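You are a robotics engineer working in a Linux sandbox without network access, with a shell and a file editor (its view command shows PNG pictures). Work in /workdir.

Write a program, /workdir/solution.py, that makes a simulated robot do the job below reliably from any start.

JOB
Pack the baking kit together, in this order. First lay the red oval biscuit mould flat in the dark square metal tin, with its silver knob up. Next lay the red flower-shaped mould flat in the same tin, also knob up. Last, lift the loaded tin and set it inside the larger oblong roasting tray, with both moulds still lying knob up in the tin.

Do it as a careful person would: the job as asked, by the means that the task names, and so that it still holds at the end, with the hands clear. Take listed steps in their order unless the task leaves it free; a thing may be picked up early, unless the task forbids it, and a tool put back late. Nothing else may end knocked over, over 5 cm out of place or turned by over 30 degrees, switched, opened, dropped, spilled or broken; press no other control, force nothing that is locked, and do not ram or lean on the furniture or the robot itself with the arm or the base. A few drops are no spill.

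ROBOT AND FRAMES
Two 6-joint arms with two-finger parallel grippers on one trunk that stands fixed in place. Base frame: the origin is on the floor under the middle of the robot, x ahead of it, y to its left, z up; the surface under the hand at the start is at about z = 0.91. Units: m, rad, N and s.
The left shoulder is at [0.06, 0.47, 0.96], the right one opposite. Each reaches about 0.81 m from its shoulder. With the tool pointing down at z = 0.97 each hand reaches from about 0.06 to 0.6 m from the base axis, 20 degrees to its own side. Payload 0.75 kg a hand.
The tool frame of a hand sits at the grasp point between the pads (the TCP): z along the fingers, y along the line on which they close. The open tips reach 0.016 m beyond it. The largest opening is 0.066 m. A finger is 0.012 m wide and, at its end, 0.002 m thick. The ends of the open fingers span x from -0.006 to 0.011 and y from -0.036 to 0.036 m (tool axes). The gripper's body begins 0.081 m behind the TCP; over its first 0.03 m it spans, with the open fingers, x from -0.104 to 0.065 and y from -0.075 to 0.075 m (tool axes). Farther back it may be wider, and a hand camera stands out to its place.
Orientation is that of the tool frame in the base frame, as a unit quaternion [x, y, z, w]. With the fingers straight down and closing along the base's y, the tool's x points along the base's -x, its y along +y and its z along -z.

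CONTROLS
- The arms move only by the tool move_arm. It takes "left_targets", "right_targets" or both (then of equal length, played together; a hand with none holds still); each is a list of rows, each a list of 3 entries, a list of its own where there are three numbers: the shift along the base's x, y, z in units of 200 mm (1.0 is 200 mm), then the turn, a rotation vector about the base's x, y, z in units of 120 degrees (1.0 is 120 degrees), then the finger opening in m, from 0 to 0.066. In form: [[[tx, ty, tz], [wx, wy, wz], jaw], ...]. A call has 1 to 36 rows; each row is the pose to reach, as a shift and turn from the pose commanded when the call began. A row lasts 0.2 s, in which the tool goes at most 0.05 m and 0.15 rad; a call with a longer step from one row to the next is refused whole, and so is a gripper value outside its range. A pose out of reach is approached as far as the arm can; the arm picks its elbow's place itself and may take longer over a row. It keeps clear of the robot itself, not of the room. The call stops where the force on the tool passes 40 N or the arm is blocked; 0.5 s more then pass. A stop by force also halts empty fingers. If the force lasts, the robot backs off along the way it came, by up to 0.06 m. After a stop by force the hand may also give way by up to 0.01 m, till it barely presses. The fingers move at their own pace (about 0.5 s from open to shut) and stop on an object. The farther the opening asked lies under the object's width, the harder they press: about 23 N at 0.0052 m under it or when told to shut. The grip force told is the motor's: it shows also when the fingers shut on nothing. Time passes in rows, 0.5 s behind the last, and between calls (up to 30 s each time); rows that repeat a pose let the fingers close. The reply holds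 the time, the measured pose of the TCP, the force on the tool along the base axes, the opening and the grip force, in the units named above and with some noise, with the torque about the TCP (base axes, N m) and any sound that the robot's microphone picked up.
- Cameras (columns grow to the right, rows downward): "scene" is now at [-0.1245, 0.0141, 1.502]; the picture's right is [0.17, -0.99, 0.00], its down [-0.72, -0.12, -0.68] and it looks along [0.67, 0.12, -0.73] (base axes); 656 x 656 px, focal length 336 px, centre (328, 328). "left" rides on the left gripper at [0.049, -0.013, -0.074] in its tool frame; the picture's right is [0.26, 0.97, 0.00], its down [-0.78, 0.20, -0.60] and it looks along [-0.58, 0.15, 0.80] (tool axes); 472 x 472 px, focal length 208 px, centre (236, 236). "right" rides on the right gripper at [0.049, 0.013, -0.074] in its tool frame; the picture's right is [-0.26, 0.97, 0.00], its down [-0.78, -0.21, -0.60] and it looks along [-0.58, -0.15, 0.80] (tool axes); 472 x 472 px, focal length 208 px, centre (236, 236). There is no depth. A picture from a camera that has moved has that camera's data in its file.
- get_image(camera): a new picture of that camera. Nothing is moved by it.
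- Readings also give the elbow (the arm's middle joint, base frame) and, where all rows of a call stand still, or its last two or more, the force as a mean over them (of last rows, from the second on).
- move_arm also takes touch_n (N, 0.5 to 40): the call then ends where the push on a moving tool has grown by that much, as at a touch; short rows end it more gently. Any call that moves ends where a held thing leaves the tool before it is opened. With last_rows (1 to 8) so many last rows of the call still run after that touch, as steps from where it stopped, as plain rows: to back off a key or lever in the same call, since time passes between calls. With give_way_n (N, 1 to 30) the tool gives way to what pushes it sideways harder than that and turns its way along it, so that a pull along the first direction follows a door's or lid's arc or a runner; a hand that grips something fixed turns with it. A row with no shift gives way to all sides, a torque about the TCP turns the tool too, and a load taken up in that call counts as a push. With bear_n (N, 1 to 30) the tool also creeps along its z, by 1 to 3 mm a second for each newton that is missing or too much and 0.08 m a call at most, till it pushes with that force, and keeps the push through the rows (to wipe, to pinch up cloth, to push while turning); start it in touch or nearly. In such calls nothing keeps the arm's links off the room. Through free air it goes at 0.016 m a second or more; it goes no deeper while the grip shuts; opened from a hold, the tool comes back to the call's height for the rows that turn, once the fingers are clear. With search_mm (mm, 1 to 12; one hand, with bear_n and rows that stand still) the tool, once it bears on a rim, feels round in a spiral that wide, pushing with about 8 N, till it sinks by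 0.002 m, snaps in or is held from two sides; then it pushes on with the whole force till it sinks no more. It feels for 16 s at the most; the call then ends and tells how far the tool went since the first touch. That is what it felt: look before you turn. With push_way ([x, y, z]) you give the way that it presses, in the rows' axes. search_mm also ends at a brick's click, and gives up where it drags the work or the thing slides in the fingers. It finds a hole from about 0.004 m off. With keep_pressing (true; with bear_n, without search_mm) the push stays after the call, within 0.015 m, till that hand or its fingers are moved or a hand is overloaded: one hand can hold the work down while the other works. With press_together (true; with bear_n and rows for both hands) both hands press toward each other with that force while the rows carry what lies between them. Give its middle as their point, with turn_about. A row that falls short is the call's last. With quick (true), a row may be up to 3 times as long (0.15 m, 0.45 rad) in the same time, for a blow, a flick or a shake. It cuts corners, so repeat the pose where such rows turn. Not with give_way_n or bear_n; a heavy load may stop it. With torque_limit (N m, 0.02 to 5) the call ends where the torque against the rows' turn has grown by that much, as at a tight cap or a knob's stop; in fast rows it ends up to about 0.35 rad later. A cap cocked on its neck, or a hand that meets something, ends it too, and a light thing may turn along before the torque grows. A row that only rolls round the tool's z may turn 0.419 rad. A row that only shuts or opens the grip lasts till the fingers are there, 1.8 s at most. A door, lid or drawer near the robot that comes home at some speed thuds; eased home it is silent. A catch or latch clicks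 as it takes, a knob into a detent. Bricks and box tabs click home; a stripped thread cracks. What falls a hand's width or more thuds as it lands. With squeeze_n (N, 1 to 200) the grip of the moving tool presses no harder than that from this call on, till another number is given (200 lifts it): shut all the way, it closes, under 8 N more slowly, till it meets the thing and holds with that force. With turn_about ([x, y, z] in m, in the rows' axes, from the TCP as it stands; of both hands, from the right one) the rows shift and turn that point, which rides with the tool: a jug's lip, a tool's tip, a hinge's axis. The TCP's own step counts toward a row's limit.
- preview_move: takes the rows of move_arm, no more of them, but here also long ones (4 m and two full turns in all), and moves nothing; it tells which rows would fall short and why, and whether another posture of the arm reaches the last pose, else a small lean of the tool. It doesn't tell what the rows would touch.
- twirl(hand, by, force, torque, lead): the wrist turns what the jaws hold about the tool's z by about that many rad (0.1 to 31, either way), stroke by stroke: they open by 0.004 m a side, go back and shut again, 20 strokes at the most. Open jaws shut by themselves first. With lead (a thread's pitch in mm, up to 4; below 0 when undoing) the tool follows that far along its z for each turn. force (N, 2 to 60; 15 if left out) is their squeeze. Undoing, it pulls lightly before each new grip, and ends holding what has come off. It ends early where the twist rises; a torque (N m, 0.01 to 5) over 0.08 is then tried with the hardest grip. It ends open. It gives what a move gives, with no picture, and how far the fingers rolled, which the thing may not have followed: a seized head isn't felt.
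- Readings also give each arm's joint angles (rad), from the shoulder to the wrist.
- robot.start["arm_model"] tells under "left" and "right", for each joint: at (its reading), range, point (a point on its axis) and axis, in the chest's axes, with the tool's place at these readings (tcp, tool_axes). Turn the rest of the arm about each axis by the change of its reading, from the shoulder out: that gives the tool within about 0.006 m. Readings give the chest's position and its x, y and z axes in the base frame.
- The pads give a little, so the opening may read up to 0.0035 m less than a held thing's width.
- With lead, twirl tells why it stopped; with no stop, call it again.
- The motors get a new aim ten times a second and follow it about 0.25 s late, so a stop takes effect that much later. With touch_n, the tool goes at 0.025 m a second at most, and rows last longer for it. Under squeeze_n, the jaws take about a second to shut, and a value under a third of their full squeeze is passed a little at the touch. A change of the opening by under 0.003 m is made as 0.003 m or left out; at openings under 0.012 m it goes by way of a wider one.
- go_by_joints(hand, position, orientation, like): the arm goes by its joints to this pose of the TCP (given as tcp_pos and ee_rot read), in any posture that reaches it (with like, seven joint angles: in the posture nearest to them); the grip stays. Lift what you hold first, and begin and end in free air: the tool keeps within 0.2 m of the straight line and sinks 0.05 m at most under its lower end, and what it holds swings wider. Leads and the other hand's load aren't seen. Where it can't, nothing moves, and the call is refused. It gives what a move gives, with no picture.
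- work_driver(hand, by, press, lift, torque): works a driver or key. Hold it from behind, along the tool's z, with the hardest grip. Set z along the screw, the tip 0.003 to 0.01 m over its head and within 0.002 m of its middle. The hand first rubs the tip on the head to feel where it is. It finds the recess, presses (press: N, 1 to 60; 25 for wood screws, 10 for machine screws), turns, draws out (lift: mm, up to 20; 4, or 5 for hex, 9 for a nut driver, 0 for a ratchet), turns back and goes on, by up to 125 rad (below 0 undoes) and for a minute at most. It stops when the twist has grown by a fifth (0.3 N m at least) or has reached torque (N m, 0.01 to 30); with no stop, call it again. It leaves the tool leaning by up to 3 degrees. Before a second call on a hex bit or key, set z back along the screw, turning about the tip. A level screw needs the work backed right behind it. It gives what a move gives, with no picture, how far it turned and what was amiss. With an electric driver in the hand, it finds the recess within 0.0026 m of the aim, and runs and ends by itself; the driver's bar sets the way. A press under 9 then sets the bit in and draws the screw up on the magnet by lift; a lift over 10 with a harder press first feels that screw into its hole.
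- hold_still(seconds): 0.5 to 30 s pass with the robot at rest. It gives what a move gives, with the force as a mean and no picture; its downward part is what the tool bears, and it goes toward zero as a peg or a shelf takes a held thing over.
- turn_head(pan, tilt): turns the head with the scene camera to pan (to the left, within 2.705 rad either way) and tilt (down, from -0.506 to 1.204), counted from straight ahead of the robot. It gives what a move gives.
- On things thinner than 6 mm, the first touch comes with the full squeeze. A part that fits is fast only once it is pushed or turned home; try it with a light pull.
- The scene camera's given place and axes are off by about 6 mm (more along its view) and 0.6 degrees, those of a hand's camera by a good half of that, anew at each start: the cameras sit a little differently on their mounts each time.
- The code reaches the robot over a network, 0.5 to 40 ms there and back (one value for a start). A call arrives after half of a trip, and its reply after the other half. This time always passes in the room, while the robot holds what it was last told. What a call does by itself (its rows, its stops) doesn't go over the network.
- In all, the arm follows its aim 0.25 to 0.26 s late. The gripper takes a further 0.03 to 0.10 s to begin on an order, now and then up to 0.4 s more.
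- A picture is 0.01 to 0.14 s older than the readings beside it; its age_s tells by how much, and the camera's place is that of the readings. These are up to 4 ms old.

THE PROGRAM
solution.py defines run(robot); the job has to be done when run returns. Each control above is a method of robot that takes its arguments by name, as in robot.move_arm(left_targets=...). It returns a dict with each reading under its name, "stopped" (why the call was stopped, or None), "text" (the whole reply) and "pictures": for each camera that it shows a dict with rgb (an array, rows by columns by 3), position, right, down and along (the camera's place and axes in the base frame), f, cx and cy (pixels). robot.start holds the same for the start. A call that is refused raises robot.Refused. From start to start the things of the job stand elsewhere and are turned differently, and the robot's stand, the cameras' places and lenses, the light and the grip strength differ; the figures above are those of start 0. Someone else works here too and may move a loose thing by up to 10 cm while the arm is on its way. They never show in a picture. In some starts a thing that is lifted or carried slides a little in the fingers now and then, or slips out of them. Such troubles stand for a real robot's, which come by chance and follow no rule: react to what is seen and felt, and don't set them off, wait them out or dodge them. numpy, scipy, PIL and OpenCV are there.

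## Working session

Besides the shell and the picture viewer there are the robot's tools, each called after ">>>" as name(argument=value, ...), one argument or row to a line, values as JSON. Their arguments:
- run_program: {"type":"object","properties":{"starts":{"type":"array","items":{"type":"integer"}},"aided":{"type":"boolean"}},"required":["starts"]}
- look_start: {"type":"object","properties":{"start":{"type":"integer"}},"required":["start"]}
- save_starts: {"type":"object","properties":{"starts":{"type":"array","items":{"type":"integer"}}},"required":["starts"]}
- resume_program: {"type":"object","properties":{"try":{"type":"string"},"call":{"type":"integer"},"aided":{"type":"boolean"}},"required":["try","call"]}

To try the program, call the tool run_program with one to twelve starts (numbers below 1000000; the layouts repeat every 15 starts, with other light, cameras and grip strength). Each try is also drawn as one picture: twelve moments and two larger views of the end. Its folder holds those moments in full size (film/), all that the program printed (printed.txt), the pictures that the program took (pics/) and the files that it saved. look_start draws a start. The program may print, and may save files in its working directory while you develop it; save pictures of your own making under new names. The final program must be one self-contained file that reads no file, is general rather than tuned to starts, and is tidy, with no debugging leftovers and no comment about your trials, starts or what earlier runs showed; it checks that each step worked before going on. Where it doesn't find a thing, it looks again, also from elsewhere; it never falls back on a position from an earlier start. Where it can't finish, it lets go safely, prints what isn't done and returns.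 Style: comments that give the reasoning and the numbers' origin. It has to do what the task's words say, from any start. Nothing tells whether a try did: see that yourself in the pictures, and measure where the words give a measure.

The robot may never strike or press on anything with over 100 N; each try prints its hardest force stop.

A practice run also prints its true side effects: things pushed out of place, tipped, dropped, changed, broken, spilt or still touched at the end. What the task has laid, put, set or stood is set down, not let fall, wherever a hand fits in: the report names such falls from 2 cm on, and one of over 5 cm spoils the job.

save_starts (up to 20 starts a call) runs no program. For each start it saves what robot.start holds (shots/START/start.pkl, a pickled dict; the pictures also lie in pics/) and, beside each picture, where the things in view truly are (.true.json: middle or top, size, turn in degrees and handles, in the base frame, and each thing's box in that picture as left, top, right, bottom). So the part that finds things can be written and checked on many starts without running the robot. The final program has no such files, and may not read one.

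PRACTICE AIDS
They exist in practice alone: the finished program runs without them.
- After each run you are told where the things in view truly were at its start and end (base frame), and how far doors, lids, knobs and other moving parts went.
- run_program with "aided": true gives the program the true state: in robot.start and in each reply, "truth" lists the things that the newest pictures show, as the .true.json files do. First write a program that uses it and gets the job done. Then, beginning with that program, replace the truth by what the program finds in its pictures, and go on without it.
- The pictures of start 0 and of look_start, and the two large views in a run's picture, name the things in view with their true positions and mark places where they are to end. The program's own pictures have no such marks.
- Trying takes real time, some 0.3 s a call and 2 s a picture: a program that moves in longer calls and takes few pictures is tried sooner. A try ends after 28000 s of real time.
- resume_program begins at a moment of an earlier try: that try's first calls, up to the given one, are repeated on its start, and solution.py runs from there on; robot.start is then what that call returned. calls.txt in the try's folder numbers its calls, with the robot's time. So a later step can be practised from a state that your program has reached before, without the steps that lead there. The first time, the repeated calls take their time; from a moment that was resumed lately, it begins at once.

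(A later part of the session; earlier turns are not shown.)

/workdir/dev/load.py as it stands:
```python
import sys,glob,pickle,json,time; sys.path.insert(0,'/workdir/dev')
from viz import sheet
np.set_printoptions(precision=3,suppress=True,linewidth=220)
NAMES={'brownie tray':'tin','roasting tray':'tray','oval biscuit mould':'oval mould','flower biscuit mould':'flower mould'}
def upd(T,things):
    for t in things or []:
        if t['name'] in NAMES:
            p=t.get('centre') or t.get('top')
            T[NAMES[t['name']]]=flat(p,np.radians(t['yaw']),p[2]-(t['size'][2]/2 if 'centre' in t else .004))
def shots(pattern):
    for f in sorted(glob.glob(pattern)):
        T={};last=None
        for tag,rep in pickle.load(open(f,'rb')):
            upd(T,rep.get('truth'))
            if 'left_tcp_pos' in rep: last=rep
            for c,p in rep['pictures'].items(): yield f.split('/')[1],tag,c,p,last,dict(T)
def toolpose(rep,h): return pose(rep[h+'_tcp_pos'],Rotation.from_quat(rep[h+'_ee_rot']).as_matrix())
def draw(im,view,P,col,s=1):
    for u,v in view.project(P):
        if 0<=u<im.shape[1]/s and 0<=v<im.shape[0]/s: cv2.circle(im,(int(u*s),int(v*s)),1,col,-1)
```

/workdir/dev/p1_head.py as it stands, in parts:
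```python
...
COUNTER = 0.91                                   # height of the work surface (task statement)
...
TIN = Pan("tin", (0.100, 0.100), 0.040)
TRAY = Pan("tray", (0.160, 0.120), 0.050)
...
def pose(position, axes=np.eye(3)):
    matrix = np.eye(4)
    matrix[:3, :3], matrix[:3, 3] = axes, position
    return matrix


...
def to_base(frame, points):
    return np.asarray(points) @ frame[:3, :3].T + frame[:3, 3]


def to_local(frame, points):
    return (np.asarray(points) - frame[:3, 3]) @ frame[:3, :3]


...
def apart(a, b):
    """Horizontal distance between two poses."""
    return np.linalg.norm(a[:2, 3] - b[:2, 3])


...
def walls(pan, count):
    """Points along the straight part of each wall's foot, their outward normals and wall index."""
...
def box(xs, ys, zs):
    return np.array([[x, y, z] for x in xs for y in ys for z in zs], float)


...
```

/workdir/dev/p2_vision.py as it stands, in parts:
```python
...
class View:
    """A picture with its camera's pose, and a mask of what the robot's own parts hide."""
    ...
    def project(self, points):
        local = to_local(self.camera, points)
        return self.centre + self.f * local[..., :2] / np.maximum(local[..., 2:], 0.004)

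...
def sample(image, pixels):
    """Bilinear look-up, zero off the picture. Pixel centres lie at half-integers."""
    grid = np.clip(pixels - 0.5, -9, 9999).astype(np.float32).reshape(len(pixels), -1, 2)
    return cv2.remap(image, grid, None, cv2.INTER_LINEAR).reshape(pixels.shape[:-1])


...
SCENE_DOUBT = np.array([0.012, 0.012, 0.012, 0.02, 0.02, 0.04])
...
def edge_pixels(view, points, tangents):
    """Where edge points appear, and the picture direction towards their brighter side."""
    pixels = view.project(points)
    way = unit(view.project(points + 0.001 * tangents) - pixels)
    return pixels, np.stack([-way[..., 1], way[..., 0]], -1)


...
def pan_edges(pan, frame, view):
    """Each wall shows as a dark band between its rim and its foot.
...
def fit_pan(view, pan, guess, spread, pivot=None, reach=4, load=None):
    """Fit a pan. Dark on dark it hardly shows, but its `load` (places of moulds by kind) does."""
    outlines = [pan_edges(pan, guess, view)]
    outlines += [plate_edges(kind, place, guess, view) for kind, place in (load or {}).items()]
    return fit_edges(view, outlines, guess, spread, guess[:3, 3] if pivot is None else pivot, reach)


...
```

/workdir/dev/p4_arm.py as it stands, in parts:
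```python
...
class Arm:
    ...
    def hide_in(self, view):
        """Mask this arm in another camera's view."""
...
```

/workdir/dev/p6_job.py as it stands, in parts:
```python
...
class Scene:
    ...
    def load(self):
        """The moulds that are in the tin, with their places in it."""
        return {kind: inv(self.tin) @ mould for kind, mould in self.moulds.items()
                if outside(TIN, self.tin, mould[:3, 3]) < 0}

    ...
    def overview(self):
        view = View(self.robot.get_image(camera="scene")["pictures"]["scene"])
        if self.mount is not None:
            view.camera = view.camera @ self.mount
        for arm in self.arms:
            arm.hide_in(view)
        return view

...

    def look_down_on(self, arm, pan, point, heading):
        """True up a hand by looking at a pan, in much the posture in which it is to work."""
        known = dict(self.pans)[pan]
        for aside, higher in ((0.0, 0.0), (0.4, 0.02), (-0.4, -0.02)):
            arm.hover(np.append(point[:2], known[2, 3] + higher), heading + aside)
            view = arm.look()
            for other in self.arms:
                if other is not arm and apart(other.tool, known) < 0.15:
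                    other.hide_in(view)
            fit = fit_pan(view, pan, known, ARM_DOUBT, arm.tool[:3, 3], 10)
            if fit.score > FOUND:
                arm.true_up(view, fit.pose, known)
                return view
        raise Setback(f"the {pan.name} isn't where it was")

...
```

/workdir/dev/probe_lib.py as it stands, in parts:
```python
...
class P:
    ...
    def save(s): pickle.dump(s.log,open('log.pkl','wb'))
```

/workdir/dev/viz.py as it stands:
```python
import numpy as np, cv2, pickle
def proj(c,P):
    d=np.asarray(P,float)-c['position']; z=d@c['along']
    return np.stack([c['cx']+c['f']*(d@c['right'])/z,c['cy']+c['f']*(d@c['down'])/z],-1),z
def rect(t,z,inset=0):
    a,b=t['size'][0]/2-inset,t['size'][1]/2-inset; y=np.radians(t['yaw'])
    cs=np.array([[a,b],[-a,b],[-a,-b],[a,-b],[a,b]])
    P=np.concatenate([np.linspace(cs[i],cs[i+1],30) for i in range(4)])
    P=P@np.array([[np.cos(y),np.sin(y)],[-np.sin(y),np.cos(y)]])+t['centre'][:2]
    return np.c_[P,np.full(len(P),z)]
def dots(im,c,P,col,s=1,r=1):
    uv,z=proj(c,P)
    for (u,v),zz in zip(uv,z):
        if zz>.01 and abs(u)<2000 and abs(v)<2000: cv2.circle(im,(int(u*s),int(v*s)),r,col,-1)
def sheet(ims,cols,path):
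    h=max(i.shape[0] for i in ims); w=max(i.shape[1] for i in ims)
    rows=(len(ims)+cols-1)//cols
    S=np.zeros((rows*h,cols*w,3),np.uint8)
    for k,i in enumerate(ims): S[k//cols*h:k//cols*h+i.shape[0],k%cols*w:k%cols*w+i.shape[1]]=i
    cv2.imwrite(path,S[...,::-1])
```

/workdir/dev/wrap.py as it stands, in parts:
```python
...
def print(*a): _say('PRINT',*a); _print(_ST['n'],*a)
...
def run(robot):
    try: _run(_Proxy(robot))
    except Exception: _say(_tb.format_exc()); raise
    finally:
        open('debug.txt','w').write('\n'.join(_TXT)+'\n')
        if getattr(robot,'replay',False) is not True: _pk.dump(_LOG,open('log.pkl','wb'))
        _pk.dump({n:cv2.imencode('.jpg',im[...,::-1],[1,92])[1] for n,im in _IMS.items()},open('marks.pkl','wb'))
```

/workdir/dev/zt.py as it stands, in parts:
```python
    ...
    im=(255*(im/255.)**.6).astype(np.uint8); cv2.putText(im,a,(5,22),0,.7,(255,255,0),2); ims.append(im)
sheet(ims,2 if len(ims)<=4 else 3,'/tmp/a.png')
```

```bash
cd /workdir; cat > dev/data.py <<'EOF'
# data sets of pictures with truth; exec after p1..p4
exec(open('/workdir/dev/load.py').read())
class FakeRobot:
    def __init__(s,start): s.start=start
def start_set(ns):
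    for n in ns:
        st=pickle.load(open(f'/workdir/shots/{n}/start.pkl','rb')); T={}
        tj=json.load(open(f'/workdir/shots/{n}/pics/000_scene.true.json'))
        upd(T,tj if isinstance(tj,list) else tj['things'])
        yield f's{n}',st['pictures']['scene'],st,st,T,''
def run_set(pattern,cam='scene',who=''):
    for f in sorted(glob.glob(f'/workdir/runs/{pattern}/log.pkl')):
        log=pickle.load(open(f,'rb'))
        if len(log[0])!=3: continue
        names={int(l.split()[0]):l.split()[-1] for l in open(f.replace('log.pkl','debug.txt')) if ' PIC ' in l}
        T={}; rd={}
        for k,(name,kw,rep) in enumerate(log):
            upd(T,[t for t in rep.get('truth') or [] if isinstance(t,dict)]); rd={**rd,**rep}
            if name=='get_image' and (kw['camera']=='scene')==(cam=='scene') and who in names.get(k,''):
                p=dict(rep['pictures'][kw['camera']]); p['rgb']=cv2.imdecode(p['rgb'],1)
                yield f.split('/')[-2]+':%d'%k,p,log[0][2],rd,dict(T),names.get(k,'')
def masked(p,start,rd):
    v=View(p)
    for h in ('left','right'): Arm(FakeRobot(start),h,rd).hide_in(v)
    return v
EOF
cat > dev/env.py <<'EOF'
for _f in ('p1_head','p2_vision','p3_mould','p4_arm','p5_plan','p6_job','data'): exec(open(f'/workdir/dev/{_f}.py').read())
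EOF
cat > /tmp/c1.py <<'EOF'
exec(open('/workdir/dev/env.py').read())
ims=[];seen=set()
items=list(run_set('00[3-7]*',who='survey'))
print(len(items))
for name,p,st,rd,T,w in items:
    k=name.split('_')[1].split(':')[0]
    if k in seen: continue
    seen.add(k)
    rgb=p['rgb'].astype(np.float32); L=np.log(cv2.GaussianBlur(rgb,(0,0),1.0)+8)
    g=L[...,1]-(L[...,0]+L[...,2])/2
    c=g[210:420,130:530]; im=np.clip(128+(c-np.median(c))*1500,0,255).astype(np.uint8)
    im=np.dstack([im]*3).copy(); cv2.putText(im,name,(5,15),0,.5,(255,255,0),1); ims.append(im)
sheet(ims,3,'/tmp/a.png')
EOF
python /tmp/c1.py
```

```text
49
```

View /tmp/a.png

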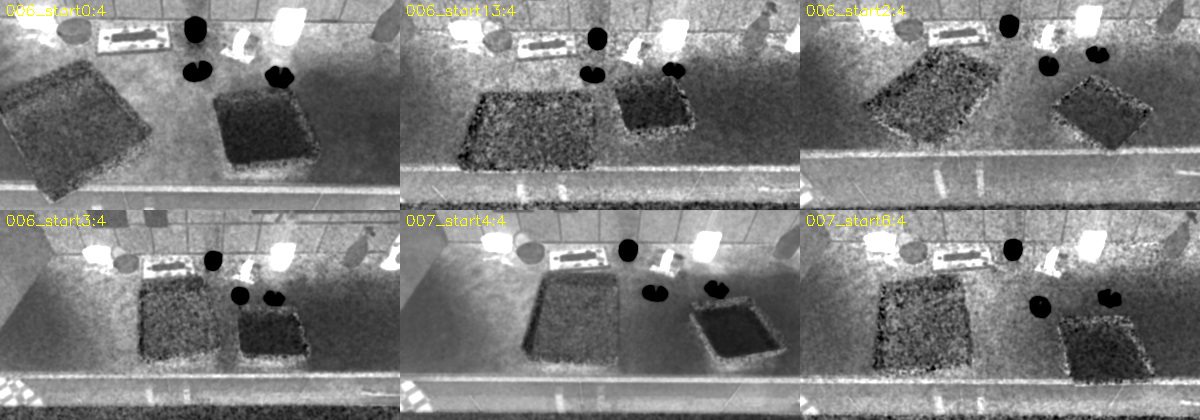

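```bash
cd /workdir; cat > /tmp/c2.py <<'EOF'
exec(open('/workdir/dev/env.py').read())
import itertools
items=list(start_set(range(60)))+list(run_set('00[3-7]*',who='survey'))
rows=[]
for name,p,st,rd,T,w in items:
    v=masked(p,st,rd); L=np.log(cv2.GaussianBlur(p['rgb'].astype(np.float32),(0,0),.7)+8)
    lum=np.ascontiguousarray(L.mean(2)); ch=L[...,1]-(L[...,0]+L[...,2])/2
    for pan in (TIN,TRAY):
        if pan.name not in T or apart(T['tin'],T['tray'])<.15: continue
        f=fit_pan(v,pan,T[pan.name],SCENE_DOUBT*.7); e=pan_edges(pan,f.pose,v); n=96
        px,nr=edge_pixels(v,to_base(f.pose,e.point[:n]),e.tangent[:n]@f.pose[:3,:3].T)
        foot,normal,side=walls(pan,24); facing=((to_local(f.pose,v.eye)-foot)*normal).sum(1)>0
        d=np.array([1.5,2.5,3.5,4.5]); o=px[:,None]+d[:,None]*nr[:,None]; i=px[:,None]-d[:,None]*nr[:,None]
        ok=(sample(v.free,o)*sample(v.free,i)).min(1)>.99
        dl=(sample(lum,o)-sample(lum,i)).mean(1); dc=(sample(ch,o)-sample(ch,i)).mean(1)
        for s in range(8):
            m=ok&(np.arange(n)//12==s)
            if m.sum()>=10: rows.append((pan is TRAY,facing[m].mean()>.5,dl[m].mean(),dc[m].mean()))
R=np.array(rows,float); np.save('/tmp/R.npy',R)
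im=np.full((700,1000,3),255,np.uint8)
X=lambda a:int(250+a*500); Y=lambda b:int(450-b*3000)
cv2.line(im,(X(0),0),(X(0),700),(0,0,0)); cv2.line(im,(0,Y(0)),(1000,Y(0)),(0,0,0))
for a in np.arange(-.4,1.5,.2): cv2.putText(im,'%.1f'%a,(X(a),Y(0)+15),0,.4,(0,0,0))
for b in np.arange(-.06,.15,.02): cv2.putText(im,'%.2f'%b,(X(0)-40,Y(b)),0,.4,(0,0,0))
for t,fa,a,b in R: cv2.circle(im,(X(a),Y(b)),2,[[(0,0,255),(0,160,255)],[(255,0,0),(0,160,0)]][int(t)][int(fa)],-1)
cv2.imwrite('/tmp/a.png',im)
for w in (0.6,2,3,4,5,6,8): print(w,np.percentile(R[:,2]+w*R[:,3],[0.2,1,3,10,50]))
EOF
time python /tmp/c2.py
```

```text
0.6 [-0.273 -0.246 -0.081  0.153  0.596]
2 [-0.226 -0.182 -0.051  0.212  0.605]
3 [-0.199 -0.143 -0.035  0.243  0.62 ]
4 [-0.184 -0.103 -0.006  0.258  0.646]
5 [-0.17  -0.068  0.018  0.25   0.663]
6 [-0.177 -0.041  0.029  0.257  0.677]
8 [-0.326 -0.11   0.064  0.301  0.723]
real	0m29.725s
user	0m47.021s
sys	0m2.835s
```

View /tmp/a.png

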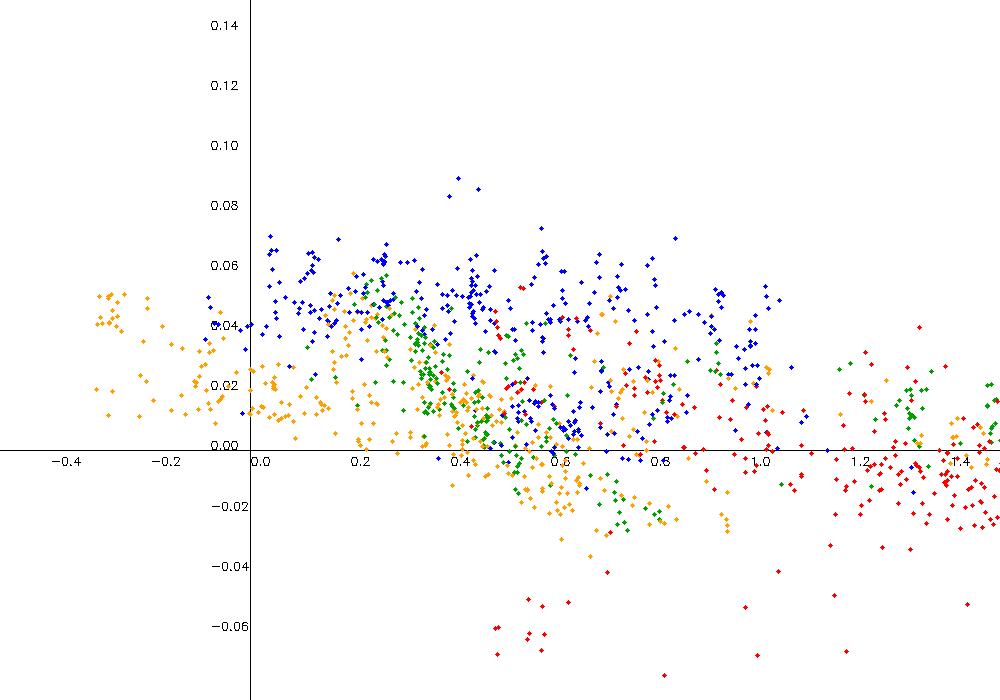

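```bash
cd /workdir; cat > /tmp/c1.py <<'EOF'
exec(open('/workdir/dev/env.py').read())
ims=[];seen=set()
items=list(run_set('00[3-7]*',who='survey'))
items=[i for i in items if i[0].endswith(':4') or i[0] in('007_start4:110','007_start6:132')][1:]
for name,p,st,rd,T,w in items:
    k=name.split('_')[1]
    if k in seen: continue
    seen.add(k)
    rgb=p['rgb'].astype(np.float32); L=np.log(cv2.GaussianBlur(rgb,(0,0),1.2)+8)
    g=L[...,1]-(L[...,0]+L[...,2])/2
    for w in (0,6,14):
        c=(L.mean(2)+w*g)[230:410,130:530]; im=np.clip(150+(c-np.median(c))*110,0,255).astype(np.uint8)
        im=np.dstack([im]*3).copy(); cv2.putText(im,name+' w%d'%w,(5,15),0,.5,(255,0,0),1); ims.append(im)
sheet(ims,3,'/tmp/a.png')
EOF
python /tmp/c1.py
```

```text
(no output)
```

View /tmp/a.png

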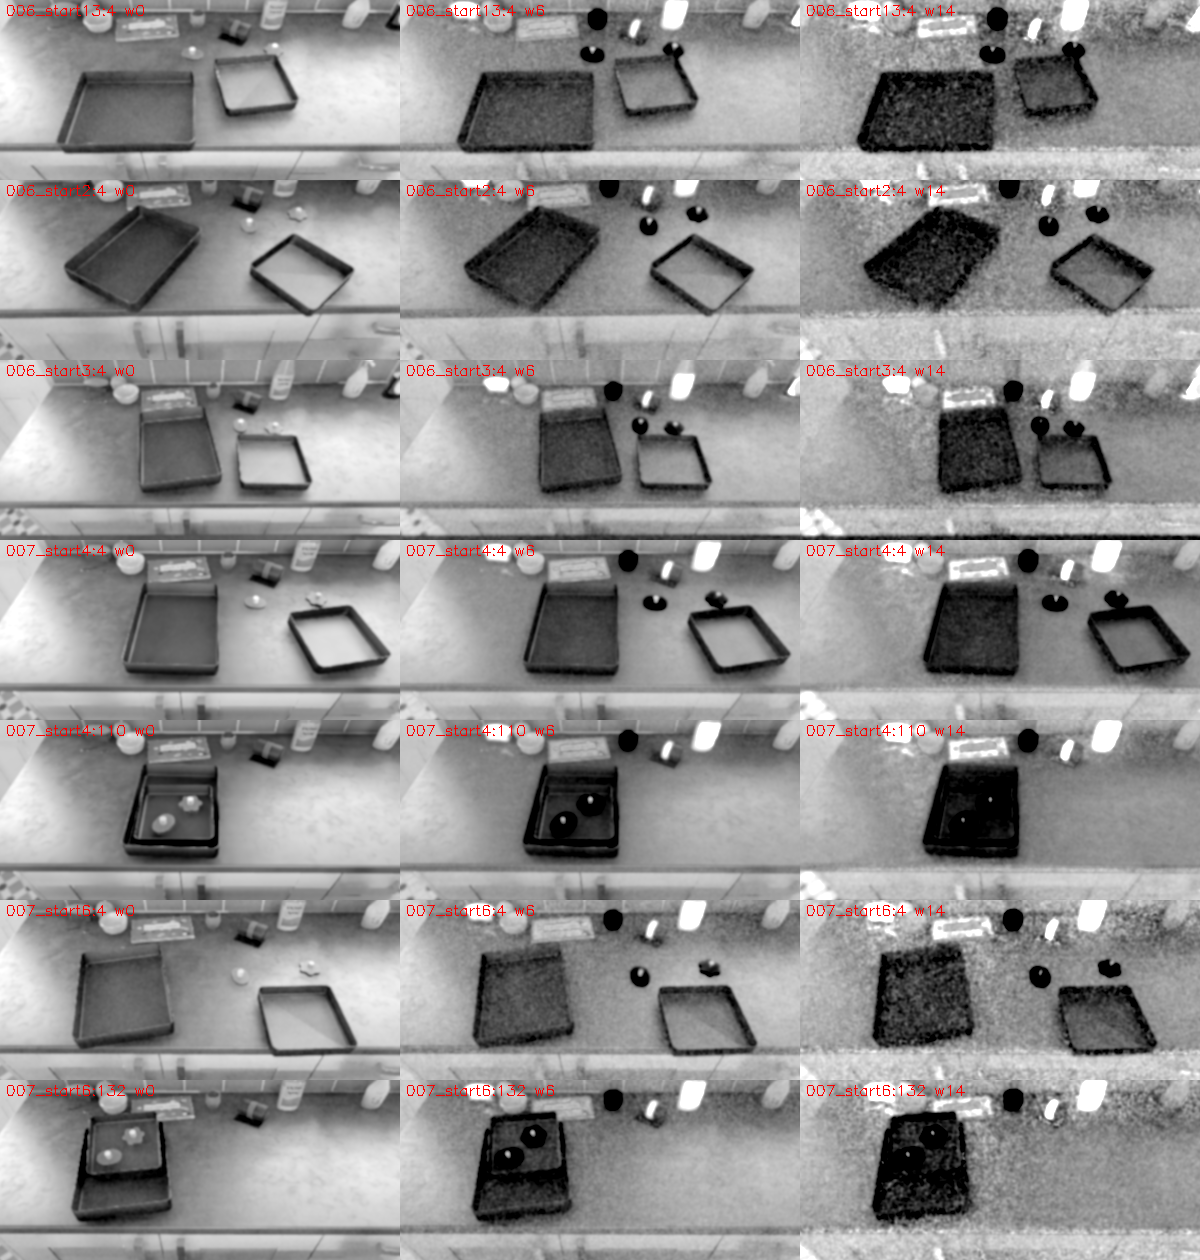

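```bash
cd /workdir; cat > /tmp/c1.py <<'EOF'
exec(open('/workdir/dev/env.py').read())
def ground(p,w=12):
    v=View(p)
    rgb=p['rgb'].astype(np.float32); L=np.log(cv2.GaussianBlur(rgb,(0,0),1.3)+8)
    c=L.mean(2)+w*(L[...,1]-(L[...,0]+L[...,2])/2)
    g=box(np.linspace(.2,.8,60),np.linspace(-.68,.68,130),[COUNTER]); px=v.project(g); ok=sample(v.free,px)>.99
    return np.tanh((c-np.percentile(sample(c,px)[ok],60)+.33)/.15)
ims=[]
if sys.argv[1]=='a':
  items=list(run_set('00[5-7]*',who='carry'))[::7][:12]+list(start_set(range(20,60,4)))[:9]
  for name,p,st,rd,T,w in items:
    im=(128+127*ground(p))[230:410,130:530].astype(np.uint8)
    im=np.dstack([im]*3).copy(); cv2.putText(im,name,(5,15),0,.5,(255,0,0),1); ims.append(im)
  sheet(ims,3,'/tmp/a.png')
else:
  items=list(run_set('00[5-7]*',cam='hand',who='look_down_on'))[::4][:12]
  for name,p,st,rd,T,w in items:
    im=(128+127*ground(p)).astype(np.uint8)
    im=cv2.resize(np.hstack([p['rgb'],np.dstack([im]*3)]),None,fx=.45,fy=.45,interpolation=cv2.INTER_AREA); cv2.putText(im,name,(5,15),0,.5,(255,0,0),1); ims.append(im)
  sheet(ims,3,'/tmp/b.png')
EOF
python /tmp/c1.py a; python /tmp/c1.py b
```

```text
(no output)
```

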